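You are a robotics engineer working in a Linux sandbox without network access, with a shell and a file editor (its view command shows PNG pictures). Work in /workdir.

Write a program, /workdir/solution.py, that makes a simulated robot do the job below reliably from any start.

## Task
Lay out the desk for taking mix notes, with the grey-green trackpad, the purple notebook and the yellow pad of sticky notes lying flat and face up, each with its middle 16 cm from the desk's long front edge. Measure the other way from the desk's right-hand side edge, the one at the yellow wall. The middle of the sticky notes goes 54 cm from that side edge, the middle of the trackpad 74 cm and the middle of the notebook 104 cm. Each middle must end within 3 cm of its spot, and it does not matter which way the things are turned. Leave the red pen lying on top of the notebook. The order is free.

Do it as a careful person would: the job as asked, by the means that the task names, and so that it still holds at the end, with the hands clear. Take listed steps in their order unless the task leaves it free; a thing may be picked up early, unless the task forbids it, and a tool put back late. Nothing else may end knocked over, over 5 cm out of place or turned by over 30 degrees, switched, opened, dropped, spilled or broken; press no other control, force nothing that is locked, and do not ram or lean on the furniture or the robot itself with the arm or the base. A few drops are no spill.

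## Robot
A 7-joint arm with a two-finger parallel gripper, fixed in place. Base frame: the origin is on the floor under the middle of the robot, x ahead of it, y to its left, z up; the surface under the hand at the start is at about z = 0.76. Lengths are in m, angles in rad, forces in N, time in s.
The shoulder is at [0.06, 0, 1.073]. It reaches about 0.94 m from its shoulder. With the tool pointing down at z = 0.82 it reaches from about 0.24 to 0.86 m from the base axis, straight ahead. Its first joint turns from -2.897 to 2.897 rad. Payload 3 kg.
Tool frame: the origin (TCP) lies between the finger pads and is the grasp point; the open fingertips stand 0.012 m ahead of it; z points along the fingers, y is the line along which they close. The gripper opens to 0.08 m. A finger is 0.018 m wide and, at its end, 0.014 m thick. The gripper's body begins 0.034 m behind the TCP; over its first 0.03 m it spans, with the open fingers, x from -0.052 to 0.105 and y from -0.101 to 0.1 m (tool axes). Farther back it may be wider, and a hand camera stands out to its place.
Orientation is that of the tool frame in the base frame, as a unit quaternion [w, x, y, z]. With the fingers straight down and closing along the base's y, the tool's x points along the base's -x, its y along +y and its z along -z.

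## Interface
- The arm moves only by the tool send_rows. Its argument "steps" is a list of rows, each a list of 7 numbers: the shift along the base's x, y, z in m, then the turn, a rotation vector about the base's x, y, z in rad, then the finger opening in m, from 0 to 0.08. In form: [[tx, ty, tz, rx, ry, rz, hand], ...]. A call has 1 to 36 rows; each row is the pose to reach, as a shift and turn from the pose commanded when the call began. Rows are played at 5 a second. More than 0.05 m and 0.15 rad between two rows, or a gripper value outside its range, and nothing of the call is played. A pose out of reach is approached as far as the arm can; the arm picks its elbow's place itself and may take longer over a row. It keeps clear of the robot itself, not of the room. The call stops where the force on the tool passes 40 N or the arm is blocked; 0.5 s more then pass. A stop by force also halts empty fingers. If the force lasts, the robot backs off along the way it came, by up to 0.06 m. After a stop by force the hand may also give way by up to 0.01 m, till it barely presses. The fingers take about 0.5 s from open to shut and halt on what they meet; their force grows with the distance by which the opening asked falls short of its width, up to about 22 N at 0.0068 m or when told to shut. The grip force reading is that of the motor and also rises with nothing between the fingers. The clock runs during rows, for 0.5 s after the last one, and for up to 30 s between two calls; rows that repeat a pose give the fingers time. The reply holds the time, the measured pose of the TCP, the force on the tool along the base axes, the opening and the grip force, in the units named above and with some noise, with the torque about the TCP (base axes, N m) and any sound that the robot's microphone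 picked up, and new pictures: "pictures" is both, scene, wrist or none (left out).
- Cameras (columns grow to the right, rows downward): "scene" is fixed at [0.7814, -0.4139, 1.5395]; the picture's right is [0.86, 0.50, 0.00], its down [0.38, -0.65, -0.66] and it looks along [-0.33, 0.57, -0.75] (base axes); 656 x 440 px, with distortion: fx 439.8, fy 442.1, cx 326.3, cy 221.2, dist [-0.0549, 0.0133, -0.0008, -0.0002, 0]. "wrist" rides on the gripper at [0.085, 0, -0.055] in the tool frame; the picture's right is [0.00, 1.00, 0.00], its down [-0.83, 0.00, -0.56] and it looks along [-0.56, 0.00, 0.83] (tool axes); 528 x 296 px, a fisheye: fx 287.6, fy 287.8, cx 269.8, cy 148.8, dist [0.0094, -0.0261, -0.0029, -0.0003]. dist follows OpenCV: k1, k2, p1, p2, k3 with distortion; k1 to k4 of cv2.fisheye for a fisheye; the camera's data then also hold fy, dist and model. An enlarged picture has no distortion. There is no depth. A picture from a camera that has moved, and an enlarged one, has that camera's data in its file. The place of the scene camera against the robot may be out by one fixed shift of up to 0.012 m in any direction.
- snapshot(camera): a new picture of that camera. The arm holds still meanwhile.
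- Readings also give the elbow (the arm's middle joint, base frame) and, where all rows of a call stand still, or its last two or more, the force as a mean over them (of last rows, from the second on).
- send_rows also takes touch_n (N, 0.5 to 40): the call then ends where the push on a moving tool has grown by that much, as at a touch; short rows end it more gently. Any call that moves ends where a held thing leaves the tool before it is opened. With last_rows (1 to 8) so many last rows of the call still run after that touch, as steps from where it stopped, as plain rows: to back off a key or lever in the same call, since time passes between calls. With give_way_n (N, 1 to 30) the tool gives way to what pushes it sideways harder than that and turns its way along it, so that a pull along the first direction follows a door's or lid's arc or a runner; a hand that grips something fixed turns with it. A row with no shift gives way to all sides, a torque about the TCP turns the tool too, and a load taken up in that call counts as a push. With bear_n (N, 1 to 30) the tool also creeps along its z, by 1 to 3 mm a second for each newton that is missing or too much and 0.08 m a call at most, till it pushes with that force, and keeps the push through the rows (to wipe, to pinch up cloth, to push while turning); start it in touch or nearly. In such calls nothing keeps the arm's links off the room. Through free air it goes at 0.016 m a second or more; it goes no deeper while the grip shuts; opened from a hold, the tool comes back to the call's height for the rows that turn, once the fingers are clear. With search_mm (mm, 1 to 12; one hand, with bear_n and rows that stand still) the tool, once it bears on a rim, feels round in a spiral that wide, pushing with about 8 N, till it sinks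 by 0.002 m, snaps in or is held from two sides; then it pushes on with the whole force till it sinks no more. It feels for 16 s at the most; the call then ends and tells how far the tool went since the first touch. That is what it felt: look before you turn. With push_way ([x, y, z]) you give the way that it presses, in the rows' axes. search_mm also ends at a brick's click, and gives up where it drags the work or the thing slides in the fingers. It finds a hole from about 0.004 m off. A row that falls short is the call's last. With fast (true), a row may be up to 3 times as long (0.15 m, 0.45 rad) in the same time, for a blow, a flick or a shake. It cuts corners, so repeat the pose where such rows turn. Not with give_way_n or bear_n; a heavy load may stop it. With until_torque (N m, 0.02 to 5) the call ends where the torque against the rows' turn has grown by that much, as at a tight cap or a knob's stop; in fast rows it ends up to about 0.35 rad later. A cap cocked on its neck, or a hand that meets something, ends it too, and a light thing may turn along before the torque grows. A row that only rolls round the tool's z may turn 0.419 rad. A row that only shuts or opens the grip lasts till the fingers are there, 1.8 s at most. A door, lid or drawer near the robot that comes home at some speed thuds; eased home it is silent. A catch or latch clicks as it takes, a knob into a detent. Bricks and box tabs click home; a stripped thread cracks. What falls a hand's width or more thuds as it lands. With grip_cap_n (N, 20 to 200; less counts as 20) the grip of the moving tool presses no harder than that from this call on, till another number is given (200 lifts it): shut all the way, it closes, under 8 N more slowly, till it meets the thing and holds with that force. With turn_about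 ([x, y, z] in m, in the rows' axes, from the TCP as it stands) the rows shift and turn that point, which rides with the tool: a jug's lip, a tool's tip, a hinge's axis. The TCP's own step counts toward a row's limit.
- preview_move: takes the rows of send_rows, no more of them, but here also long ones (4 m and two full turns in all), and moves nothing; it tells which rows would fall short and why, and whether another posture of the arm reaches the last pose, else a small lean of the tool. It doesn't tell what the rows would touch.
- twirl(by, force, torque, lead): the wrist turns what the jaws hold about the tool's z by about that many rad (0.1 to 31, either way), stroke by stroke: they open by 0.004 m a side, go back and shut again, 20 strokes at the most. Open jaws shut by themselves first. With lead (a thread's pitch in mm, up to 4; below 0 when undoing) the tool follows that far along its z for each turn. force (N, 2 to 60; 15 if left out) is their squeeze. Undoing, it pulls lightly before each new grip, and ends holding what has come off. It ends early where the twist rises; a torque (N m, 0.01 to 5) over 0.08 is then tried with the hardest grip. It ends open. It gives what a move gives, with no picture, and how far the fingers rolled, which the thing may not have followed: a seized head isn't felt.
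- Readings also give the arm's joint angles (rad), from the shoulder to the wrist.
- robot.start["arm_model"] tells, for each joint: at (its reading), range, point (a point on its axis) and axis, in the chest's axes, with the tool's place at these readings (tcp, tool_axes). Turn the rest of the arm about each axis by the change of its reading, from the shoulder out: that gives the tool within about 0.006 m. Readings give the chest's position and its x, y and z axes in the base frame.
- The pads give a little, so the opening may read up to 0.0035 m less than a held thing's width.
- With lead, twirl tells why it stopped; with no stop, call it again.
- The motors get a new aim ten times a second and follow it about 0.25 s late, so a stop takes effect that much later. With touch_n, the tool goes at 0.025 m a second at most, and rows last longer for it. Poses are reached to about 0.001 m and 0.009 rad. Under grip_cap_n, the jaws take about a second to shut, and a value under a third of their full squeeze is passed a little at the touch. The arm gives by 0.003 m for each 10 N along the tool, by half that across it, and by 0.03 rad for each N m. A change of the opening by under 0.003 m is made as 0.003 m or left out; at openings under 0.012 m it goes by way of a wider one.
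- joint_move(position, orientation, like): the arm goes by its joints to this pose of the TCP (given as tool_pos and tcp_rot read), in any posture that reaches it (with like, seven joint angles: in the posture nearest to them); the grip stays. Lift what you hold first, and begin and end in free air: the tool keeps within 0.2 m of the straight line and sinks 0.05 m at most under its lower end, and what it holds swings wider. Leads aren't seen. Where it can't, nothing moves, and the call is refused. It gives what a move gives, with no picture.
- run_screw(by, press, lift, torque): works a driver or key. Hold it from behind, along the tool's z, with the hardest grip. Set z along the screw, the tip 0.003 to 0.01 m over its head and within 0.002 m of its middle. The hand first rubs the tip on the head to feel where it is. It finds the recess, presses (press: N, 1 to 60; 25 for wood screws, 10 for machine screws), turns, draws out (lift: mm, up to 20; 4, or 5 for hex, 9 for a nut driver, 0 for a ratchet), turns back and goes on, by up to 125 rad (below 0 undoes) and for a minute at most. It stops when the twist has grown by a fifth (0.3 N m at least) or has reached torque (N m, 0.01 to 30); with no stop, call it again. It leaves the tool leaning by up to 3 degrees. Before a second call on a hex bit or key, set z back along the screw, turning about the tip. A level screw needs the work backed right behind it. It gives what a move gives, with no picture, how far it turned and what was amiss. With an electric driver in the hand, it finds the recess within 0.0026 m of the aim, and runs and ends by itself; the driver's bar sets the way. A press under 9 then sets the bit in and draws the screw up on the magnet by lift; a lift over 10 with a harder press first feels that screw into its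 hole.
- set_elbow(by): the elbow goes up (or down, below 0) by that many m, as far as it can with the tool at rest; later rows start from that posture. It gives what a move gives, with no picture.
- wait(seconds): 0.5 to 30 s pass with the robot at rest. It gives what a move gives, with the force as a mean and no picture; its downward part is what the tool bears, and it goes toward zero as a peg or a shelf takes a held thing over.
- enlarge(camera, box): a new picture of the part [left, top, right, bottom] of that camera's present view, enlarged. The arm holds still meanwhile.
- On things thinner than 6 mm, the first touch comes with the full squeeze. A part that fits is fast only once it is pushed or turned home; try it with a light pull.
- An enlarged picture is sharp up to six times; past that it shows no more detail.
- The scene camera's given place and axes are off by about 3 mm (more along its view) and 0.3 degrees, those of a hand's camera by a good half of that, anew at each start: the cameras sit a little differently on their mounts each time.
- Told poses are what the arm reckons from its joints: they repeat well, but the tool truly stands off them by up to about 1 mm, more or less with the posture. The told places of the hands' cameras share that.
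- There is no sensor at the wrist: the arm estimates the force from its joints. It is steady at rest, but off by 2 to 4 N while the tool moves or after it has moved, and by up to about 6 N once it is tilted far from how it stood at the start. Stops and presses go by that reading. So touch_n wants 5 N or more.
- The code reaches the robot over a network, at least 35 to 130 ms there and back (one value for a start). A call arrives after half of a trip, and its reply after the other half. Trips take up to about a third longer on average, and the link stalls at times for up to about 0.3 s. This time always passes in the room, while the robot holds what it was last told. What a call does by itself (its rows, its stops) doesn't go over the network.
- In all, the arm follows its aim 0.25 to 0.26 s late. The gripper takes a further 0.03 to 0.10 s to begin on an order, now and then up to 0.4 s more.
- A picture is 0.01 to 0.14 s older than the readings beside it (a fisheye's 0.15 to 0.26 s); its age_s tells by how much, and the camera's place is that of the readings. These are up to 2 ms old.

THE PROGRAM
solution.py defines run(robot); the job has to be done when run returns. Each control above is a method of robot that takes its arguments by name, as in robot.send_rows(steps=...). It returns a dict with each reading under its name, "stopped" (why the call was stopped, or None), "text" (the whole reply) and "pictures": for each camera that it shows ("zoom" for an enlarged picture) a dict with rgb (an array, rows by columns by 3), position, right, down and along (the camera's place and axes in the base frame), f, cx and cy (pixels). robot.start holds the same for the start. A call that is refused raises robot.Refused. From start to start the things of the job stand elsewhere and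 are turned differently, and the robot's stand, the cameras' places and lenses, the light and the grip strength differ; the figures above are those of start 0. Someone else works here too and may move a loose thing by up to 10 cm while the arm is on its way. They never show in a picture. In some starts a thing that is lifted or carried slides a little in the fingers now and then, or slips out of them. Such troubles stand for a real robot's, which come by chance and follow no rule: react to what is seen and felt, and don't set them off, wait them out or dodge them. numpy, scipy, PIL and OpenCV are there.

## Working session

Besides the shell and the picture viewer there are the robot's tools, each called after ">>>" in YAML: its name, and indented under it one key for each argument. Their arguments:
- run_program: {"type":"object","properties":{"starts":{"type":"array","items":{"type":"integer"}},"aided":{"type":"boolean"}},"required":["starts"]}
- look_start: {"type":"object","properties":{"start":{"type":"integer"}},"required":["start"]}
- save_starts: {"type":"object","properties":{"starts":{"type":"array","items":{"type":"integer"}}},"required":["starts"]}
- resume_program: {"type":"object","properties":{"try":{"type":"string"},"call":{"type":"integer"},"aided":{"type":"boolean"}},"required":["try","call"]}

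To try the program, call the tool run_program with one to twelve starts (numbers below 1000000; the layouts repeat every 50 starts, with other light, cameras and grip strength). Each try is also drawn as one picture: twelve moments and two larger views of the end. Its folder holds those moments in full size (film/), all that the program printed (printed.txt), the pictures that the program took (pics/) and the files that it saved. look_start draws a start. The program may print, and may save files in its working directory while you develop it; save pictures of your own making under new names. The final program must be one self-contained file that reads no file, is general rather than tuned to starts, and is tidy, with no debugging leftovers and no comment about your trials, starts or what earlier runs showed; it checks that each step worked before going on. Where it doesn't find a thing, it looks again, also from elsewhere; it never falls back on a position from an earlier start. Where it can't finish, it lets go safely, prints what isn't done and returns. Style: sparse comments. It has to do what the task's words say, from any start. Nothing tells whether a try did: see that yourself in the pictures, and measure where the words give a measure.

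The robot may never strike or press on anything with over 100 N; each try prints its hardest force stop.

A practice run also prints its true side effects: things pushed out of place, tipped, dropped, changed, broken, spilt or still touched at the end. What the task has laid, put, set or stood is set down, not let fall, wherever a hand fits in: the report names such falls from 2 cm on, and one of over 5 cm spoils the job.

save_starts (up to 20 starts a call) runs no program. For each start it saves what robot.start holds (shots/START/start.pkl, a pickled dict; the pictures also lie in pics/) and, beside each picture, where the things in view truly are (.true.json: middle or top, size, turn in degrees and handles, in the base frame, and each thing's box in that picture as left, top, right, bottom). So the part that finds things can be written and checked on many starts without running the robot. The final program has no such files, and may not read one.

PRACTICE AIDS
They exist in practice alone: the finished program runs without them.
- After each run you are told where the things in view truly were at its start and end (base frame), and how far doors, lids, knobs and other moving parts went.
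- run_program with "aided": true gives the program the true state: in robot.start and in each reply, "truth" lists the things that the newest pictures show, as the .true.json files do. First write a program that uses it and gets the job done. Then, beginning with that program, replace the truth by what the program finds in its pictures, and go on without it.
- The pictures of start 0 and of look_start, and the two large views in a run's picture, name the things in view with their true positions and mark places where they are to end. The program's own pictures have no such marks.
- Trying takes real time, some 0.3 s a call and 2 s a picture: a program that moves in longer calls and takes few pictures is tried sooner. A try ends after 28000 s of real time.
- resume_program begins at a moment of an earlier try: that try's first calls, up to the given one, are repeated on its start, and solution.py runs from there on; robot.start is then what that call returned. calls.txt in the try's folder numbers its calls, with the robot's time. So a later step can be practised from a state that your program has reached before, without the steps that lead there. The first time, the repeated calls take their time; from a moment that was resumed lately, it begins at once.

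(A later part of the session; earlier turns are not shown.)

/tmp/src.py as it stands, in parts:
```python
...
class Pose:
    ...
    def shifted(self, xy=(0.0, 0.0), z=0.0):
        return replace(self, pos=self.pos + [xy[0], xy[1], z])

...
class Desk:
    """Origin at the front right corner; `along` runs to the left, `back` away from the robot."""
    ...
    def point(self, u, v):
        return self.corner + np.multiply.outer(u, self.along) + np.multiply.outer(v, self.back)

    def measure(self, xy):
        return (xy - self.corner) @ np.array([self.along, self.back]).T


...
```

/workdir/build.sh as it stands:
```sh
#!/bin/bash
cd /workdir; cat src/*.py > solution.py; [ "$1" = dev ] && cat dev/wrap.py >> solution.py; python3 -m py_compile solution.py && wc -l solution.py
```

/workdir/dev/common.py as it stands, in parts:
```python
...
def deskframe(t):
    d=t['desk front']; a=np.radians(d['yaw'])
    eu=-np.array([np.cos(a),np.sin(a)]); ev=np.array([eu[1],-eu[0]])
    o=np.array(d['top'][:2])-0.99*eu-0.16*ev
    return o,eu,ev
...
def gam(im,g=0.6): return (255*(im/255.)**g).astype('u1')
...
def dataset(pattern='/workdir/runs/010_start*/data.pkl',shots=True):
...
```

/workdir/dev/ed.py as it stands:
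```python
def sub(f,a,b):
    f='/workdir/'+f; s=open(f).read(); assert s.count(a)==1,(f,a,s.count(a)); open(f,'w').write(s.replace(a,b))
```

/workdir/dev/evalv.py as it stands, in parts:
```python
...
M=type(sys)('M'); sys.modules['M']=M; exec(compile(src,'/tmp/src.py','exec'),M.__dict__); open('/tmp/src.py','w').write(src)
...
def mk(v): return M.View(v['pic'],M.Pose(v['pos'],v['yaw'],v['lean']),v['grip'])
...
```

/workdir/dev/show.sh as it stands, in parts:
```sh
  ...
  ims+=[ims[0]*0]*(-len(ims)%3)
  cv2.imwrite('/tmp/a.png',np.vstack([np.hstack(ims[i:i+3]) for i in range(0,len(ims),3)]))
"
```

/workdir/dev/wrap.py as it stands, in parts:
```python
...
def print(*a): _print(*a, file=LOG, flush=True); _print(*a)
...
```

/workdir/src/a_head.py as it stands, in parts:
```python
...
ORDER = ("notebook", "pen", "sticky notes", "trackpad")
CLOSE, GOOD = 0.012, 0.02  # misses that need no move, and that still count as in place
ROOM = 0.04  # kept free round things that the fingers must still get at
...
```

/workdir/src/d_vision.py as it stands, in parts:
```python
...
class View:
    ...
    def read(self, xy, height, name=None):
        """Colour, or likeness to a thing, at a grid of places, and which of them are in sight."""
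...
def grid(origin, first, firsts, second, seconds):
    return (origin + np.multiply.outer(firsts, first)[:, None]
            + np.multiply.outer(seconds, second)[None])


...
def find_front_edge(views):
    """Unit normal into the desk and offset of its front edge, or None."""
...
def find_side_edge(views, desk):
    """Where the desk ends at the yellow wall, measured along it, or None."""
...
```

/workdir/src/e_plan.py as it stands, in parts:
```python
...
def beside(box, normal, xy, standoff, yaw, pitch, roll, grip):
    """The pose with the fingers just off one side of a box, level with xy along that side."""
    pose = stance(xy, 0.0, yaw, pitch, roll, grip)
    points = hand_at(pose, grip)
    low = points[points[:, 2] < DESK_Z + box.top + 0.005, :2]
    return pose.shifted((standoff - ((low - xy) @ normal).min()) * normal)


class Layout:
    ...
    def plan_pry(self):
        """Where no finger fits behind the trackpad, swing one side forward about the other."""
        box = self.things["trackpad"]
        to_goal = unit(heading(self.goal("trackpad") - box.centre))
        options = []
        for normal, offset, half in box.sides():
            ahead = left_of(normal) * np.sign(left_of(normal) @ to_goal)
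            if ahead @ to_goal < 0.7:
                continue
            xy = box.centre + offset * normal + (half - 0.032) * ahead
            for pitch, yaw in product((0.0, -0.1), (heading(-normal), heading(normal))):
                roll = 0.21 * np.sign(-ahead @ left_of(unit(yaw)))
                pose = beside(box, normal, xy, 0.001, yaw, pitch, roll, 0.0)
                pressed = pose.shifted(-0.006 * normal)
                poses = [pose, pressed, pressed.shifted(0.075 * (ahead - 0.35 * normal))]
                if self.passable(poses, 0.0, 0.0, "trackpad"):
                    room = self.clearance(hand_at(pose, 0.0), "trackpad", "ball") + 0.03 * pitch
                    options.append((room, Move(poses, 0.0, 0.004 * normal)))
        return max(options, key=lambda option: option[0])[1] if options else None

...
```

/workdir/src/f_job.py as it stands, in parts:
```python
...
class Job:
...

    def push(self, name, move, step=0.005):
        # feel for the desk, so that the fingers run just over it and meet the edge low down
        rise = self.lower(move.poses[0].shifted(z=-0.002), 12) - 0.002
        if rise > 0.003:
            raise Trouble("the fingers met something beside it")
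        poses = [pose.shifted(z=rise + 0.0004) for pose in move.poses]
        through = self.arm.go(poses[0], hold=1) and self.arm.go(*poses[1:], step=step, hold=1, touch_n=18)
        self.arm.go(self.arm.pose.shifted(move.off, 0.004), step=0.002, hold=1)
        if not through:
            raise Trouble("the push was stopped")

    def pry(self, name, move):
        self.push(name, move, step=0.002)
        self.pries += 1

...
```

>>> run_program:
  starts: [59,60,18,20,24,26]
  aided: true

```text
start 59: the program ran to its end; ended at 256 s after 143 calls; force stops 0; side effects: none; picture: runs/018_start59/film.png
truly, at the start (base frame, m): trackpad middle [0.738, 0.165, 0.765], turned -90.0 degrees; desk front top [0.47, 0.42, 0.76], turned -90.0 degrees; notebook middle [0.51, 0.758, 0.766], turned -90.0 degrees; pen middle [0.402, 0.39, 0.765], turned -30.0 degrees; sticky notes middle [0.548, -0.063, 0.765], turned 6.0 degrees; main click button middle [0.657, 0.033, 0.776], slid to -0.0 (shut 0.0, open 0.001); keypad enter key middle [0.688, 0.262, 0.767], slid to -0.0 (shut 0.0, open 0.001); trackball ball middle [0.703, 0.005, 0.795], turned -90.0 degrees; keypad full-stop key middle [0.688, 0.281, 0.767], slid to -0.0 (shut 0.0, open 0.001); trackpad click plate middle [0.736, 0.165, 0.768], slid to -0.0 (shut 0.0, open 0.001); menu click button middle [0.66, -0.029, 0.776], slid to -0.0 (shut 0.0, open 0.001); keypad tab key middle [0.706, 0.263, 0.767], slid to -0.0 (shut 0.0, open 0.001); keypad three key middle [0.706, 0.281, 0.767], slid to -0.0 (shut 0.0, open 0.001); keypad zero key middle [0.688, 0.308, 0.767], slid to -0.0 (shut 0.0, open 0.001); keypad equals key middle [0.725, 0.263, 0.768], slid to -0.0 (shut 0.0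, open 0.001); keypad two key middle [0.706, 0.299, 0.767], slid to -0.0 (shut 0.0, open 0.001)
truly, at the end (base frame, m): trackpad middle [0.483, 0.167, 0.765], turned -110.0 degrees; desk front top [0.47, 0.42, 0.76], turned -90.0 degrees; notebook middle [0.47, 0.475, 0.766], turned -94.0 degrees; pen middle [0.468, 0.468, 0.778], turned -4.0 degrees; sticky notes middle [0.47, -0.026, 0.765], turned 6.0 degrees; menu key middle [0.686, 0.453, 0.767], slid to -0.0 (shut 0.0, open 0.001); second control key middle [0.686, 0.428, 0.767], slid to -0.0 (shut 0.0, open 0.001); second shift key middle [0.704, 0.439, 0.767], slid to -0.0 (shut 0.0, open 0.001); second alt key middle [0.687, 0.476, 0.767], slid to -0.0 (shut 0.0, open 0.001); enter key middle [0.722, 0.434, 0.768], slid to -0.0 (shut 0.0, open 0.001); slash key middle [0.705, 0.473, 0.767], slid to -0.0 (shut 0.0, open 0.001); left arrow key middle [0.686, 0.4, 0.767], slid to -0.0 (shut 0.0, open 0.001); apostrophe key middle [0.723, 0.464, 0.768], slid to -0.0 (shut 0.0, open 0.001); full-stop key middle [0.705, 0.491, 0.767], slid to -0.0 (shut 0.0, open 0.001); closing-bracket key middle [0.741, 0.45, 0.769], slid to -0.0 (shut 0.0, open 0.001); semicolon key middle [0.723, 0.482, 0.768], slid to -0.0 (shut 0.0, open 0.001)
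truly, parts that move: main click button slides from 0 (shut) to 1 (open) mm: -0 at the start, -0 to -0 on the way, -0 at the end; keypad enter key slides from 0 (shut) to 1 (open) mm: -0 at the start, -0 to -0 on the way, -0 at the end; keypad full-stop key slides from 0 (shut) to 1 (open) mm: -0 at the start, -0 to -0 on the way, -0 at the end; trackpad click plate slides from 0 (shut) to 1 (open) mm: -0 at the start, -0 to -0 on the way, -0 at the end; menu click button slides from 0 (shut) to 1 (open) mm: -0 at the start, -0 to -0 on the way, -0 at the end; keypad tab key slides from 0 (shut) to 1 (open) mm: -0 at the start, -0 to -0 on the way, -0 at the end; keypad three key slides from 0 (shut) to 1 (open) mm: -0 at the start, -0 to -0 on the way, -0 at the end; keypad zero key slides from 0 (shut) to 1 (open) mm: -0 at the start, -0 to -0 on the way, -0 at the end
The desk is laid out.

start 60: the program ran to its end; ended at 260 s after 143 calls; force stops 0; side effects: none; picture: runs/018_start60/film.png
truly, at the start (base frame, m): trackpad middle [0.838, 0.165, 0.765], turned -90.0 degrees; desk front top [0.57, 0.42, 0.76], turned -90.0 degrees; notebook middle [0.598, 0.712, 0.766], turned -90.0 degrees; pen middle [0.536, 0.487, 0.765], turned -15.0 degrees; sticky notes middle [0.643, -0.022, 0.765], turned -164.0 degrees
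truly, at the end (base frame, m): trackpad middle [0.584, 0.166, 0.765], turned -109.0 degrees; desk front top [0.57, 0.42, 0.76], turned -90.0 degrees; notebook middle [0.573, 0.471, 0.766], turned -90.0 degrees; pen middle [0.573, 0.466, 0.778], turned 1.0 degrees; sticky notes middle [0.57, -0.029, 0.765], turned -164.0 degrees; menu click button middle [0.76, -0.029, 0.776], slid to -0.0 (shut 0.0, open 0.001); main click button middle [0.757, 0.033, 0.776], slid to -0.0 (shut 0.0, open 0.001); trackpad click plate middle [0.582, 0.167, 0.768], slid to -0.0 (shut 0.0, open 0.001); trackball ball middle [0.803, 0.005, 0.795], turned -90.0 degrees; trackball middle [0.798, 0.002, 0.776], turned -88.0 degrees; cassette middle [0.61, -0.29, 0.766], turned -102.0 degrees; cassette middle [0.49, -0.28, 0.766], turned -83.0 degrees; backup drive middle [0.75, -0.325, 0.765], turned -82.0 degrees; treble b key middle [0.943, 0.115, 0.817], turned to -0.0 degrees (shut 0.0, open 3.0); highest c key middle [0.952, 0.094, 0.817], turned to -0.0 degrees (shut 0.0, open 3.0); treble a key middle [0.942, 0.139, 0.817], turned to -0.0 degrees (shut 0.0, open 3.0)
truly, parts that move: tape rewind key slides from 0 (shut) to 3 (open) mm: -0 at the start, -0 to -0 on the way, -0 at the end; tape play key slides from 0 (shut) to 3 (open) mm: -0 at the start, -0 to -0 on the way, -0 at the end; cassette lid turns from 0 (shut) to 100 (open) degrees: 0.3 at the start, 0.3 to 0.3 on the way, 0.3 at the end; copy button slides from 0 (shut) to 2 (open) mm: -0 at the start, -0 to -0 on the way, -0 at the end; keypad enter key slides from 0 (shut) to 1 (open) mm: -0 at the start, -0 to -0 on the way, -0 at the end; keypad tab key slides from 0 (shut) to 1 (open) mm: -0 at the start, -0 to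 -0 on the way, -0 at the end; keypad full-stop key slides from 0 (shut) to 1 (open) mm: -0 at the start, -0 to -0 on the way, -0 at the end; keypad equals key slides from 0 (shut) to 1 (open) mm: -0 at the start, -0 to -0 on the way, -0 at the end
Trackpad: the fingers met something beside it.
Trackpad: the fingers met something beside it.
The desk is laid out.

start 18: the program ran to its end; ended at 236 s after 126 calls; force stops 0; side effects: none; picture: runs/018_start18/film.png
truly, at the start (base frame, m): trackpad middle [0.639, -0.476, 0.765], turned -135.0 degrees; desk front top [0.629, -0.106, 0.76], turned -135.0 degrees; notebook middle [0.941, 0.079, 0.766], turned -135.0 degrees; pen middle [0.511, -0.301, 0.765], turned 152.0 degrees; sticky notes middle [0.349, -0.493, 0.765], turned -75.0 degrees; keypad full-stop key middle [0.685, -0.359, 0.767], slid to -0.0 (shut 0.0, open 0.001); keypad zero key middle [0.704, -0.339, 0.767], slid to -0.0 (shut 0.0, open 0.001); keypad enter key middle [0.672, -0.372, 0.767], slid to -0.0 (shut 0.0, open 0.001); right arrow key middle [0.726, -0.316, 0.767], slid to -0.0 (shut 0.0, open 0.001); down arrow key middle [0.739, -0.303, 0.767], slid to -0.0 (shut 0.0, open 0.001); left arrow key middle [0.752, -0.29, 0.767], slid to -0.0 (shut 0.0, open 0.001); keypad three key middle [0.698, -0.371, 0.767], slid to -0.0 (shut 0.0, open 0.001); keypad two key middle [0.711, -0.358, 0.767], slid to -0.0 (shut 0.0, open 0.001); keypad tab key middle [0.685, -0.384, 0.767], slid to -0.0 (shut 0.0, open 0.001); keypad one key middle [0.723, -0.345, 0.767], slid to -0.0 (shut 0.0, open 0.001); second control key middle [0.771, -0.27, 0.767], slid to -0.0 (shut 0.0, open 0.001)
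truly, at the end (base frame, m): trackpad middle [0.455, -0.286, 0.765], turned -155.0 degrees; desk front top [0.629, -0.106, 0.76], turned -135.0 degrees; notebook middle [0.667, -0.07, 0.766], turned -135.0 degrees; pen middle [0.668, -0.076, 0.778], turned 136.0 degrees; sticky notes middle [0.312, -0.424, 0.765], turned -75.0 degrees; menu click button middle [0.446, -0.558, 0.776], slid to -0.0 (shut 0.0, open 0.001); main click button middle [0.488, -0.512, 0.776], slid to -0.0 (shut 0.0, open 0.001); trackpad click plate middle [0.454, -0.284, 0.768], slid to -0.0 (shut 0.0, open 0.001); trackball ball middle [0.501, -0.564, 0.795], turned -135.0 degrees; trackball middle [0.495, -0.563, 0.776], turned -132.0 degrees; cassette middle [0.156, -0.636, 0.766], turned -147.0 degrees; cassette middle [0.078, -0.544, 0.766], turned -128.0 degrees; backup drive middle [0.23, -0.76, 0.765], turned -127.0 degrees; treble b key middle [0.677, -0.585, 0.817], turned to -0.0 degrees (shut 0.0, open 3.0); highest c key middle [0.669, -0.606, 0.817], turned to -0.0 degrees (shut 0.0, open 3.0); treble a key middle [0.694, -0.568, 0.817], turned to -0.0 degrees (shut 0.0, open 3.0)
truly, parts that move: keypad full-stop key slides from 0 (shut) to 1 (open) mm: -0 at the start, -0 to -0 on the way, -0 at the end; keypad zero key slides from 0 (shut) to 1 (open) mm: -0 at the start, -0 to -0 on the way, -0 at the end; keypad enter key slides from 0 (shut) to 1 (open) mm: -0 at the start, -0 to -0 on the way, -0 at the end; right arrow key slides from 0 (shut) to 1 (open) mm: -0 at the start, -0 to -0 on the way, -0 at the end; down arrow key slides from 0 (shut) to 1 (open) mm: -0 at the start, -0 to -0 on the way, -0 at the end; left arrow key slides from 0 (shut) to 1 (open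) mm: -0 at the start, -0 to -0 on the way, -0 at the end; keypad three key slides from 0 (shut) to 1 (open) mm: -0 at the start, -0 to -0 on the way, -0 at the end; keypad two key slides from 0 (shut) to 1 (open) mm: -0 at the start, -0 to -0 on the way, -0 at the end
The desk is laid out.

start 20: the program ran to its end; ended at 209 s after 113 calls; force stops 0; side effects: none; picture: runs/018_start20/film.png
truly, at the start (base frame, m): trackpad middle [0.534, 0.456, 0.765], turned -44.0 degrees; desk front top [0.318, 0.488, 0.76], turned -45.0 degrees; notebook middle [0.135, 0.802, 0.766], turned -45.0 degrees; pen middle [0.384, 0.557, 0.765], turned -43.0 degrees; sticky notes middle [0.706, 0.211, 0.765], turned 18.0 degrees; trackpad click plate middle [0.532, 0.454, 0.768], slid to -0.0 (shut 0.0, open 0.001); main click button middle [0.724, 0.346, 0.776], slid to -0.0 (shut 0.0, open 0.001); menu click button middle [0.77, 0.305, 0.776], slid to -0.0 (shut 0.0, open 0.001); keypad enter key middle [0.584, 0.531, 0.767], slid to -0.0 (shut 0.0, open 0.001); trackball ball middle [0.776, 0.36, 0.795], turned -45.0 degrees; keypad full-stop key middle [0.571, 0.544, 0.767], slid to -0.0 (shut 0.0, open 0.001); keypad tab key middle [0.596, 0.544, 0.767], slid to -0.0 (shut 0.0, open 0.001); keypad zero key middle [0.551, 0.563, 0.767], slid to -0.0 (shut 0.0, open 0.001); keypad three key middle [0.583, 0.557, 0.767], slid to -0.0 (shut 0.0, open 0.001); keypad two key middle [0.57, 0.569, 0.767], slid to -0.0 (shut 0.0, open 0.001); right arrow key middle [0.528, 0.585, 0.767], slid to -0.0 (shut 0.0, open 0.001)
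truly, at the end (base frame, m): trackpad middle [0.491, 0.316, 0.765], turned -45.0 degrees; desk front top [0.318, 0.488, 0.76], turned -45.0 degrees; notebook middle [0.274, 0.534, 0.766], turned -45.0 degrees; pen middle [0.277, 0.529, 0.778], turned 45.0 degrees; sticky notes middle [0.627, 0.175, 0.765], turned 18.0 degrees; second alt key middle [0.448, 0.663, 0.767], slid to -0.0 (shut 0.0, open 0.001); space bar middle [0.394, 0.715, 0.767], slid to -0.0 (shut 0.0, open 0.001); menu key middle [0.465, 0.647, 0.767], slid to -0.0 (shut 0.0, open 0.001); second control key middle [0.482, 0.629, 0.767], slid to -0.0 (shut 0.0, open 0.001); comma key middle [0.436, 0.699, 0.767], slid to -0.0 (shut 0.0, open 0.001); full-stop key middle [0.449, 0.687, 0.767], slid to -0.0 (shut 0.0, open 0.001); letter m key middle [0.423, 0.712, 0.767], slid to -0.0 (shut 0.0, open 0.001); slash key middle [0.463, 0.674, 0.767], slid to -0.0 (shut 0.0, open 0.001); letter n key middle [0.41, 0.725, 0.767], slid to -0.0 (shut 0.0, open 0.001); letter b key middle [0.397, 0.738, 0.767], slid to -0.0 (shut 0.0, open 0.001); second shift key middle [0.487, 0.65, 0.767], slid to -0.0 (shut 0.0, open 0.001)
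truly, parts that move: trackpad click plate slides from 0 (shut) to 1 (open) mm: -0 at the start, -0 to -0 on the way, -0 at the end; main click button slides from 0 (shut) to 1 (open) mm: -0 at the start, -0 to -0 on the way, -0 at the end; menu click button slides from 0 (shut) to 1 (open) mm: -0 at the start, -0 to -0 on the way, -0 at the end; keypad enter key slides from 0 (shut) to 1 (open) mm: -0 at the start, -0 to -0 on the way, -0 at the end; keypad full-stop key slides from 0 (shut) to 1 (open) mm: -0 at the start, -0 to -0 on the way, -0 at the end; keypad tab key slides from 0 (shut) to 1 (open) mm: -0 at the start, -0 to -0 on the way, -0 at the end; keypad zero key slides from 0 (shut) to 1 (open) mm: -0 at the start, -0 to -0 on the way, -0 at the end; keypad three key slides from 0 (shut) to 1 (open) mm: -0 at the start, -0 to -0 on the way, -0 at the end
Trackpad: the push was stopped.
The desk is laid out.

start 24: the program ran to its end; ended at 155 s after 91 calls; force stops 0; side effects: none; picture: runs/018_start24/film.png
truly, at the start (base frame, m): trackpad middle [0.649, 0.145, 0.765], turned -89.0 degrees; desk front top [0.52, 0.37, 0.76], turned -90.0 degrees; notebook middle [0.595, 0.706, 0.766], turned -90.0 degrees; pen middle [0.492, 0.408, 0.765], turned -125.0 degrees; sticky notes middle [0.595, -0.102, 0.765], turned -113.0 degrees; trackpad click plate middle [0.647, 0.144, 0.768], slid to -0.0 (shut 0.0, open 0.001); main click button middle [0.707, -0.017, 0.776], slid to -0.0 (shut 0.0, open 0.001); menu click button middle [0.71, -0.079, 0.776], slid to -0.0 (shut 0.0, open 0.001); trackball ball middle [0.753, -0.045, 0.795], turned -90.0 degrees; trackball middle [0.748, -0.048, 0.776], turned -88.0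 degrees; keypad enter key middle [0.738, 0.213, 0.767], slid to -0.0 (shut 0.0, open 0.001); keypad full-stop key middle [0.738, 0.231, 0.767], slid to -0.0 (shut 0.0, open 0.001); keypad tab key middle [0.756, 0.213, 0.767], slid to -0.0 (shut 0.0, open 0.001); keypad three key middle [0.756, 0.231, 0.767], slid to -0.0 (shut 0.0, open 0.001); keypad zero key middle [0.738, 0.258, 0.767], slid to -0.0 (shut 0.0, open 0.001); keypad equals key middle [0.775, 0.213, 0.768], slid to -0.0 (shut 0.0, open 0.001)
truly, at the end (base frame, m): trackpad middle [0.521, 0.133, 0.765], turned -90.0 degrees; desk front top [0.52, 0.37, 0.76], turned -90.0 degrees; notebook middle [0.519, 0.425, 0.766], turned -90.0 degrees; pen middle [0.526, 0.42, 0.778], turned 180.0 degrees; menu key middle [0.736, 0.379, 0.767], slid to -0.0 (shut 0.0, open 0.001); second control key middle [0.736, 0.354, 0.767], slid to -0.0 (shut 0.0, open 0.001); second shift key middle [0.754, 0.365, 0.767], slid to -0.0 (shut 0.0, open 0.001); second alt key middle [0.736, 0.401, 0.767], slid to -0.0 (shut 0.0, open 0.001); slash key middle [0.754, 0.399, 0.767], slid to -0.0 (shut 0.0, open 0.001); left arrow key middle [0.737, 0.326, 0.767], slid to -0.0 (shut 0.0, open 0.001); enter key middle [0.773, 0.361, 0.768], slid to -0.0 (shut 0.0, open 0.001); apostrophe key middle [0.772, 0.39, 0.768], slid to -0.0 (shut 0.0, open 0.001); full-stop key middle [0.754, 0.418, 0.767], slid to -0.0 (shut 0.0, open 0.001); semicolon key middle [0.772, 0.409, 0.768], slid to -0.0 (shut 0.0, open 0.001); down arrow key middle [0.737, 0.308, 0.767], slid to -0.0 (shut 0.0, open 0.001); closing-bracket key middle [0.79, 0.377, 0.769], slid to -0.0 (shut 0.0, open 0.001)
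truly, parts that move: trackpad click plate slides from 0 (shut) to 1 (open) mm: -0 at the start, -0 to -0 on the way, -0 at the end; main click button slides from 0 (shut) to 1 (open) mm: -0 at the start, -0 to -0 on the way, -0 at the end; menu click button slides from 0 (shut) to 1 (open) mm: -0 at the start, -0 to -0 on the way, -0 at the end; keypad enter key slides from 0 (shut) to 1 (open) mm: -0 at the start, -0 to -0 on the way, -0 at the end; keypad full-stop key slides from 0 (shut) to 1 (open) mm: -0 at the start, -0 to -0 on the way, -0 at the end; keypad tab key slides from 0 (shut) to 1 (open) mm: -0 at the start, -0 to -0 on the way, -0 at the end; keypad three key slides from 0 (shut) to 1 (open) mm: -0 at the start, -0 to -0 on the way, -0 at the end; keypad zero key slides from 0 (shut) to 1 (open) mm: -0 at the start, -0 to -0 on the way, -0 at the end
The desk is laid out.

start 26: the program ran to its end; ended at 201 s after 105 calls; force stops 0; side effects: none; picture: runs/018_start26/film.png
truly, at the start (base frame, m): trackpad middle [0.633, 0.26, 0.765], turned -90.0 degrees; desk front top [0.52, 0.37, 0.76], turned -90.0 degrees; notebook middle [0.531, 0.75, 0.766], turned -90.0 degrees; pen middle [0.522, 0.033, 0.765], turned 95.0 degrees; sticky notes middle [0.593, -0.082, 0.765], turned -179.0 degrees
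truly, at the end (base frame, m): trackpad middle [0.526, 0.114, 0.765], turned -89.0 degrees; desk front top [0.52, 0.37, 0.76], turned -90.0 degrees; notebook middle [0.522, 0.416, 0.766], turned -90.0 degrees; pen middle [0.528, 0.415, 0.778], turned -179.0 degrees; sticky notes middle [0.52, -0.082, 0.765], turned -179.0 degrees; menu click button middle [0.71, -0.079, 0.776], slid to -0.0 (shut 0.0, open 0.001); main click button middle [0.707, -0.017, 0.776], slid to -0.0 (shut 0.0, open 0.001); trackpad click plate middle [0.524, 0.114, 0.768], slid to -0.0 (shut 0.0, open 0.001); trackball ball middle [0.753, -0.045, 0.795], turned -90.0 degrees; trackball middle [0.748, -0.048, 0.776], turned -88.0 degrees; cassette middle [0.56, -0.34, 0.766], turned -102.0 degrees; cassette middle [0.44, -0.33, 0.766], turned -83.0 degrees; backup drive middle [0.7, -0.375, 0.765], turned -82.0 degrees; keypad enter key middle [0.738, 0.212, 0.767], slid to -0.0 (shut 0.0, open 0.001); treble b key middle [0.893, 0.065, 0.817], turned to -0.0 degrees (shut 0.0, open 3.0); highest c key middle [0.902, 0.044, 0.817], turned to -0.0 degrees (shut 0.0, open 3.0)
truly, parts that move: tape rewind key slides from 0 (shut) to 3 (open) mm: -0 at the start, -0 to -0 on the way, -0 at the end; cassette lid turns from 0 (shut) to 100 (open) degrees: 0.3 at the start, 0.3 to 0.3 on the way, 0.3 at the end; treble e key turns from 0 (shut) to 3 (open) degrees: -0 at the start, -0 to -0 on the way, -0 at the end; treble d key turns from 0 (shut) to 3 (open) degrees: -0 at the start, -0 to -0 on the way, -0 at the end; treble f key turns from 0 (shut) to 3 (open) degrees: -0 at the start, -0 to -0 on the way, -0 at the end; treble c key turns from 0 (shut) to 3 (open) degrees: -0 at the start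, -0 to -0 on the way, -0 at the end; treble g key turns from 0 (shut) to 3 (open) degrees: -0 at the start, -0 to -0 on the way, -0 at the end; keypad enter key slides from 0 (shut) to 1 (open) mm: -0 at the start, -0 to -0 on the way, -0 at the end
The desk is laid out.
```

```bash
cd /workdir && python3 dev/brief.py; grep -h "pushed" runs/018*/log.txt | head -30
```

```text
== 018_start18 dr:no ca:pe dr:st pr:tr pu:tr pu:tr pu:tr pu:tr {'no': 0.8, 'tr': 1.0, 'st': 1.15, 'pe': 1.23, 'ke': 0.79, 'ba': 0.98} kb [('1.029 0.42 ', '1')] [('1.056 0.42 ', '-1')]
      The desk is laid out.
== 018_start20 dr:no ca:pe dr:no dr:st pu:tr pu:tr pu:tr {'no': 0.93, 'tr': 0.67, 'st': 1.13, 'pe': 1.24, 'ke': 0.98, 'ba': 1.05} kb [('1.024 0.421', '1')] [('1.024 0.421', '1')]
      desk [ 0.895 -0.321] [0.709 0.705] err [array([ 9., -2.]), array([ 9., -0.])] synth 0.482 views 5
      !! hover trackpad t 190.3 z 0.0018 stopped in row 6: the force on the tool changed by as much as was asked; the commanded pose now lies on the row's l
      Trackpad: the push was stopped.
      The desk is laid out.
== 018_start24 dr:no ca:pe dr:no dr:st pu:tr {'no': 0.59, 'tr': 0.67, 'st': 1.16, 'pe': 1.18, 'ke': 0.81, 'ba': 1.03} kb [('1.029 0.422', '1')] [('1.027 0.424', '1')]
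      The desk is laid out.
== 018_start26 dr:no ca:pe dr:st pu:tr dr:no pu:tr {'no': 0.91, 'tr': 0.8, 'st': 1.15, 'pe': 1.25, 'ke': 0.88, 'ba': 1.01} kb [('1.034 0.421', '1')] [('1.034 0.421', '1')]
      spot notebook v4 FAILED 0.30
      desk [ 0.363 -0.623] [ 1.    -0.002] err [array([-3.,  5.]), array([-3.,  6.])] synth 0.482 views 6
      The desk is laid out.
== 018_start59 dr:no dr:no ca:pe dr:no dr:st pr:tr pu:tr pu:tr pu:tr {'no': 0.81, 'tr': 0.61, 'st': 1.22, 'pe': 1.25, 'ke': 0.86, 'ba': 1.06} kb [('1.028 0.421', '1')] [('1.05  0.423', '-1')]
      spot notebook v4 FAILED 0.47
      The desk is laid out.
== 018_start60 ca:pe dr:no ca:pe dr:st pr:tr pr:tr pr:tr pu:tr pu:tr pu:tr {'no': 0.6, 'tr': 0.75, 'st': 1.2, 'pe': 1.15, 'ke': 0.83, 'ba': 0.99} kb [('1.032 0.419', '1')] [('1.058 0.421', '-1')]
      spot notebook v4 [1.28  0.195] 85 s0.60 err [-1. 11.] -5
      Trackpad: the fingers met something beside it.
      !! hover trackpad t 152.0 z 0.008 stopped in row 7: the force on the tool changed by as much as was asked; the commanded pose now lies on the row's li
      Trackpad: the fingers met something beside it.
      The desk is laid out.
   pushed [0.1, -2.2, 1.4] [-0.2 -1.1  0.4]
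   pushed [-0.2, -3.1, 0.4] [-0.7 -0.8  0.4]
   pushed [1.7, -3.4, 3.9] [ 0.2 -1.   1.2]
   pushed [2.7, -2.9, 3.8] [ 0.3 -0.1  0.8]
   pushed [2.9, 1.8, 2.4] [0.1 0.  0.6]
   pushed [-0.1, -1.2, 3.3] [ 0.8 -0.2  0.5]
   pushed [-3.5, 0.6, 1.4] [ 0.3 -0.   0.5]
   pushed [0.6, 3.5, 2.9] [-0.1  0.   0.2]
   pushed [1.5, -0.2, 0.9] [0.3 0.4 0.1]
   pushed [0.2, 1.4, 0.7] [-0.2  1.   0.5]
   pushed [2.7, -1.3, 0.1] [-0.4  0.   0.2]
   pushed [1.5, -3.3, 0.2] [ 0.4 -0.4 -0.3]
   pushed [1.3, -4.1, 1.0] [ 0.2 -0.3 -0.3]
   pushed [2.7, -3.3, 3.2] [0.  0.2 1.4]
   pushed [2.7, -0.7, 2.3] [0.1 0.2 0.1]
   pushed [2.0, 0.8, 0.4] [ 0.6 -1.   0.3]
   pushed [1.3, -4.0, -1.1] [-0.1 -0.5  0.1]
   pushed [0.3, -2.2, -1.3] [-0.2 -0.1  0.2]
   pushed [3.1, -2.5, 1.5] [ 0.5 -0.3  1.4]
   pushed [2.4, -1.2, 1.8] [-0.   0.2  0.3]
   pushed [0.2, -0.5, -0.8] [-0.5 -0.3 -0.2]
```

```bash
cd /workdir && grep -n "trackpad\|ball\|lower\|keyb\|desk" runs/018_start60/log.txt | cut -c1-200 | sed -n 1,34p; echo; grep -B6 -A5 '!!' runs/018_start20/log.txt | cut -c1-380; grep "spot notebook" runs/018_start24/log.txt runs/018_start60/log.txt | cut -c6-
```

```text
2:  spot trackpad v4 [0.735 0.425] 0 s0.83 err [ 0. -0.] -0
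5:  spot keyboard v4 [1.032 0.419] 1 s0.83 
6:  spot ball v4 [0.576 0.388] -7 s0.99 
7:desk [ 0.411 -0.569] [ 1.    -0.003] err [array([1., 3.]), array([1., 4.])] synth 0.48 views 5
11:   lower -0.6 F[0.2, -1.3, 0.0] w0.0363
12:   lower 0.1 F[1.0, -1.2, 0.0] w0.0087
16:   lower 5.1 F[-0.7, -2.8, 5.6] w0.0601
22:   lower -0.2 F[-0.5, -0.9, -0.2] w0.0363
23:   lower 0.9 F[-0.7, -0.7, 2.7] w0.0087
27:   lower 3.1 F[-1.7, -1.2, 7.6] w0.0205
31:  spot trackpad v20 [0.736 0.425] 1 s0.86 err [ 1. -0.] 1
32:pry trackpad t127 [0.646 0.398]-3->[0.677 0.322] g0.0 lean0.21 yaw1.58
33:   lower 8.5 F[-6.6, -2.0, 12.6] w0.0
35:  spot trackpad v22 [0.736 0.425] 1 s0.86 err [ 1. -0.] 0
36:pry trackpad t142 [0.646 0.398]-3->[0.678 0.322] g0.0 lean0.21 yaw1.58
37:   !! hover trackpad t 152.0 z 0.008 stopped in row 7: the force on the tool changed by as much as was asked; the commanded pose now lies on the row's line, as far along as the tool got  [-0.3, -2.
38:   lower 7.3 F[-0.3, -2.3, -1.2] w0.0
40:  spot trackpad v24 [0.737 0.424] 1 s0.84 err [ 2. -1.] 1
41:pry trackpad t158 [0.646 0.397]-3->[0.678 0.322] g0.0 lean0.21 yaw1.59
42:   lower 2.1 F[-1.6, -1.2, 2.9] w0.0
45:  spot trackpad v26 [0.754 0.386] -21 s0.82 err [ 2. -1.] -0
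46:  spot keyboard v27 [1.058 0.421] -1 s0.91 
47:push trackpad t189 [0.724 0.458]-3->[0.741 0.415] g0.0 lean0.35 yaw0.00
48:   lower 3.7 F[-3.1, -0.7, 6.2] w0.0
50:  spot trackpad v29 [0.765 0.35 ] -19 s0.75 err [ 1. -1.] 0
51:push trackpad t207 [0.742 0.42 ]-3->[0.748 0.255] g0.06 lean0.20 yaw-0.33
52:   lower 3.3 F[-2.2, -1.4, 4.7] w0.0601
54:  spot trackpad v31 [0.792 0.199] -19 s0.82 err [-0. -1.] 0
55:push trackpad t231 [0.883 0.23 ]-3->[0.824 0.19 ] g0.06 lean0.00 yaw1.24
56:   lower 2.3 F[0.0, -1.5, 4.8] w0.0601
58:  spot trackpad v33 [0.737 0.17 ] -19 s0.80 err [ 1. -1.] 0
62:The desk is laid out.

push trackpad t158 [0.714 0.351]-3->[0.74  0.228] g0.06 lean0.00 yaw0.01
   lower 1.5 F[-2.2, 0.0, 5.4] w0.06
   pushed [0.6, 3.5, 2.9] [-0.1  0.   0.2]
  spot trackpad v25 [0.725 0.159] 1 s0.68 err [-0. -2.] 0
push trackpad t178 [0.628 0.16 ]-3->[0.65  0.161] g0.06 lean0.00 yaw-1.56
   lower 1.6 F[1.0, -0.6, 4.7] w0.0598
   !! hover trackpad t 190.3 z 0.0018 stopped in row 6: the force on the tool changed by as much as was asked; the commanded pose now lies on the row's line, as far along as the tool got  [-1.2, -1.1, -0.6] []
Trackpad: the push was stopped.
  spot trackpad v27 [0.737 0.16 ] 1 s0.67 err [ 0. -2.] 0
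  spot notebook v28 [1.041 0.163] -89 s0.93 err [-3.  1.] 0
  spot sticky notes v29 [0.541 0.157] 63 s1.28 err [-0. -2.] -0
  spot pen v30 [1.04  0.162] -90 s1.33 err [1. 2.] 0
018_start24/log.txt:  spot notebook v4 [1.319 0.236] -89 s0.59 err [-7.  3.] 1
018_start24/log.txt:  spot notebook v5 [1.319 0.236] -90 s1.32 err [-7.  3.] 0
018_start24/log.txt:  spot notebook v8 [1.179 0.159] -90 s1.02 err [-5.  2.] 0
018_start24/log.txt:  spot notebook v13 [1.18  0.159] -90 s0.99 err [-5.  3.] 0
018_start24/log.txt:  spot notebook v15 [1.038 0.16 ] -89 s0.93 err [-6.  2.] 1
018_start24/log.txt:  spot notebook v24 [1.039 0.16 ] -89 s0.91 err [-5.  2.] 1
018_start60/log.txt:  spot notebook v4 [1.28  0.195] 85 s0.60 err [-1. 11.] -5
018_start60/log.txt:  spot notebook v5 [1.279 0.184] -90 s1.29 err [-3.  1.] 0
018_start60/log.txt:  spot notebook v10 [1.279 0.184] -90 s1.29 err [-3.  1.] -0
018_start60/log.txt:  spot notebook v12 [1.038 0.159] -89 s0.95 err [-3.  0.] 1
018_start60/log.txt:  spot notebook v34 [1.038 0.161] -89 s0.94 err [-3.  2.] 1
```

```bash
cd /workdir/dev && python3 - <<'E'
from evalv import *
D=dataset('/workdir/runs/018_start60/data.pkl',shots=False)
ims=[]
for i in (20,21):
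    v=D[i]; W=mk(v); W.rgb=v['pic']['rgb'].astype('f4'); t=v['truth']; o,eu,ev=deskframe(t)
    vs=np.arange(0.50,0.29,-0.0004); us=np.arange(0.70,0.50,-0.0004)
    rgb,_=W.read(M.grid(o,ev,vs,eu,us),0.004)
    im=gam(rgb.clip(0,255),0.55)
    for k in range(0,len(us),25): cv2.line(im,(k,0),(k,8),(255,255,0)); 
    for k in range(0,len(us),50): cv2.putText(im,f'{us[k]:.2f}',(k-12,20),0,0.35,(255,255,0))
    for k in range(0,len(vs),50): cv2.line(im,(0,k),(8,k),(255,255,0)); cv2.putText(im,f'{vs[k]:.2f}',(10,k+4),0,0.35,(255,255,0))
    ims.append(im); print((W.eye[:2]-o)@np.array([eu,ev]).T*100,W.eye[2]-0.76)
for n in('trackball','main click button','trackpad','trackpad click plate'):
    x=D[-1]['truth'].get(n) if n!='trackpad' else t[n]; print(n,(np.array(x['centre'][:2])-o)@np.array([eu,ev]).T*100,x['centre'][2],x.get('size'),x.get('yaw'))
cv2.imwrite('/tmp/a.png',np.hstack(ims)[...,::-1])
E
```

```text
[70.8 29.7] 0.2904
[56.1 39. ] 0.1483
trackball [57.2 38.8] 0.776 [0.122, 0.161, 0.031] -88.0
main click button [60.3 34.7] 0.776 None None
trackpad [73.5 42.8] 0.765 [0.16, 0.115, 0.01] -90.0
trackpad click plate [73.7 17.2] 0.768 None None
```

View /tmp/a.png

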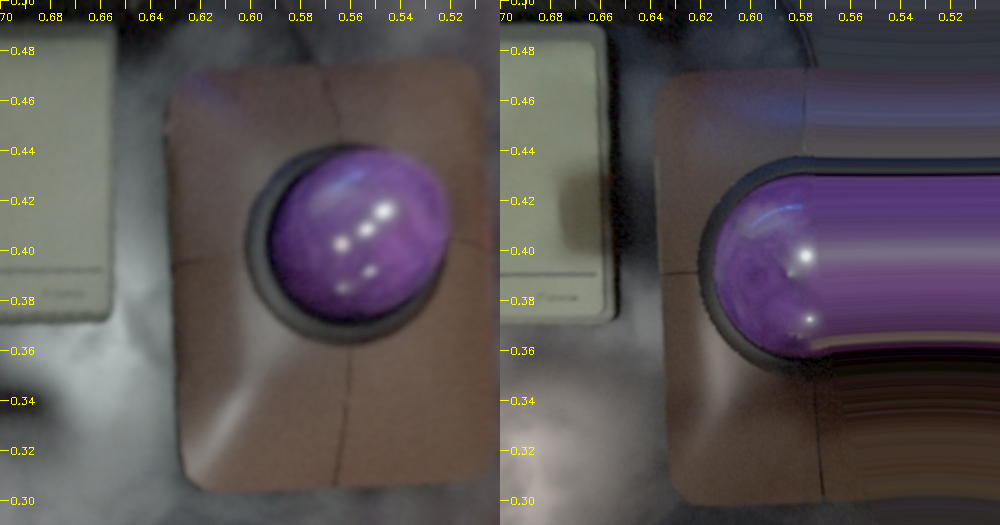

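```bash
cd /workdir/dev && python3 - <<'E'
from ed import sub
sub('src/e_plan.py','''                pose = beside(box, normal, xy, 0.001, yaw, pitch, roll, 0.0)
                pressed = pose.shifted(-0.006 * normal)
                poses = [pose, pressed, pressed.shifted(0.075 * (ahead - 0.35 * normal))]
''','''                pose = beside(box, normal, xy, 0.002, yaw, pitch, roll, 0.0)
                # the gap is barely a finger wide: come down before it and slide in
                mouth, pressed = pose.shifted(0.06 * ahead), pose.shifted(-0.007 * normal)
                poses = [mouth.shifted(-0.006 * normal), mouth, pose,
                         pressed, pressed.shifted(0.075 * (ahead - 0.35 * normal))]
''')
sub('src/f_job.py','def push(self, name, move, step=0.005):','def push(self, name, move, step=0.005, skim=0.0012):')
sub('src/f_job.py','rise + 0.0004','rise + skim')
sub('src/f_job.py','self.push(name, move, step=0.002)','self.push(name, move, step=0.002, skim=0.0004)')
sub('src/a_head.py','CLOSE, GOOD = 0.012, 0.02','CLOSE, GOOD = 0.009, 0.02')
E
python3 simplan.py | grep -c pry;  python3 simplan.py | grep  LEFT
cat > side.py <<'E'
from evalv import *
by=collections.defaultdict(list)
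for f in sorted(glob.glob('/workdir/runs/01[5-9]_start*/data.pkl')+glob.glob('/workdir/runs/0[2-9]*_start*/data.pkl')):
    vs=[v for v in dataset(f,shots=False) if v['tag']=='survey']
    if not vs: continue
    t=vs[0]['truth']; o,eu,ev=deskframe(t); desk=M.Desk(o,ev); V=[mk(v) for v in vs]
    n,d=M.find_front_edge(V[:3]); rough=M.Desk(n*d,n); g=lambda x: None if x is None else round(1000*float(desk.measure(rough.point(x,0.16))[0]),1)
    print(f.split('/')[-2],'front',np.array([(d-(o+u*eu)@n)*1000 for u in (0.0,0.54,1.04)]),'side',[g(M.find_side_edge([W],rough)) for W in V],g(M.find_side_edge(V[:3],rough)),'eye',[desk.measure(W.eye[:2]).round(2).tolist()+[round(W.eye[2]-.76,2)] for W in V[2:4]])
E
python3 side.py
```

```text
22
015_start0 front [-1.   1.1  3.1] side [None, -2.1, -52.1, 5.9, None] -2.1 eye [[0.36, 0.04, np.float64(0.53)], [0.41, 0.25, np.float64(0.45)]]
015_start2 front [-0.4 -1.  -1.5] side [None, -3.4, None, 10.6, -1.4, None] -3.4 eye [[0.41, -0.01, np.float64(0.53)], [0.41, 0.25, np.float64(0.45)]]
015_start8 front [1.7 1.3 0.9] side [-1.6, None, 4.4, 2.4, None] 4.4 eye [[0.46, -0.26, np.float64(0.53)], [0.44, 0.23, np.float64(0.43)]]
017_start10 front [ 2.6  1.2 -0. ] side [None, 1.4, None, 3.4, None] 3.4 eye [[0.31, -0.01, np.float64(0.53)], [0.41, 0.25, np.float64(0.45)]]
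017_start23 front [-2.5 -1.3 -0.1] side [None, -1.1, 0.9, 2.9, None, None] -1.1 eye [[0.31, 0.09, np.float64(0.53)], [0.41, 0.25, np.float64(0.45)]]
017_start4 front [ 0.3 -0.9 -1.9] side [None, -4.8, -40.8, 9.2, -0.8, None] -4.8 eye [[0.36, -0.01, np.float64(0.53)], [0.41, 0.25, np.float64(0.45)]]
017_start9 front [0.3 1.1 1.9] side [None, -6.7, -38.7, 3.3, None, None] -6.7 eye [[0.31, 0.09, np.float64(0.53)], [0.4, 0.25, np.float64(0.45)]]
018_start18 front [2.4 2.8 3.2] side [None, None, -0.2, -2.2, None] -0.2 eye [[0.72, 0.1, np.float64(0.53)], [0.41, 0.25, np.float64(0.45)]]
018_start20 front [-4.  -2.2 -0.5] side [-14.1, None, 7.9, 9.9, None] 7.9 eye [[0.41, -0.31, np.float64(0.53)], [0.45, 0.22, np.float64(0.43)]]
018_start24 front [-2.4 -0.7  1. ] side [None, -1.7, -49.7, 2.3, None] -1.7 eye [[0.36, 0.04, np.float64(0.53)], [0.41, 0.25, np.float64(0.45)]]
018_start26 front [3.4 4.5 5.6] side [None, -3.1, None, -3.1, None, None] -3.1 eye [[0.36, 0.04, np.float64(0.53)], [0.41, 0.25, np.float64(0.45)]]
018_start59 front [-0.8 -0.   0.7] side [None, -2.7, -34.7, 5.3, None, None] -2.7 eye [[0.31, 0.09, np.float64(0.53)], [0.41, 0.25, np.float64(0.45)]]
018_start60 front [1.2 2.6 3.8] side [None, -9.5, -47.5, 4.5, None] -3.5 eye [[0.31, -0.01, np.float64(0.53)], [0.41, 0.25, np.float64(0.45)]]
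```

```bash
cd /workdir && ./build.sh dev
```

```text
1077 solution.py
```

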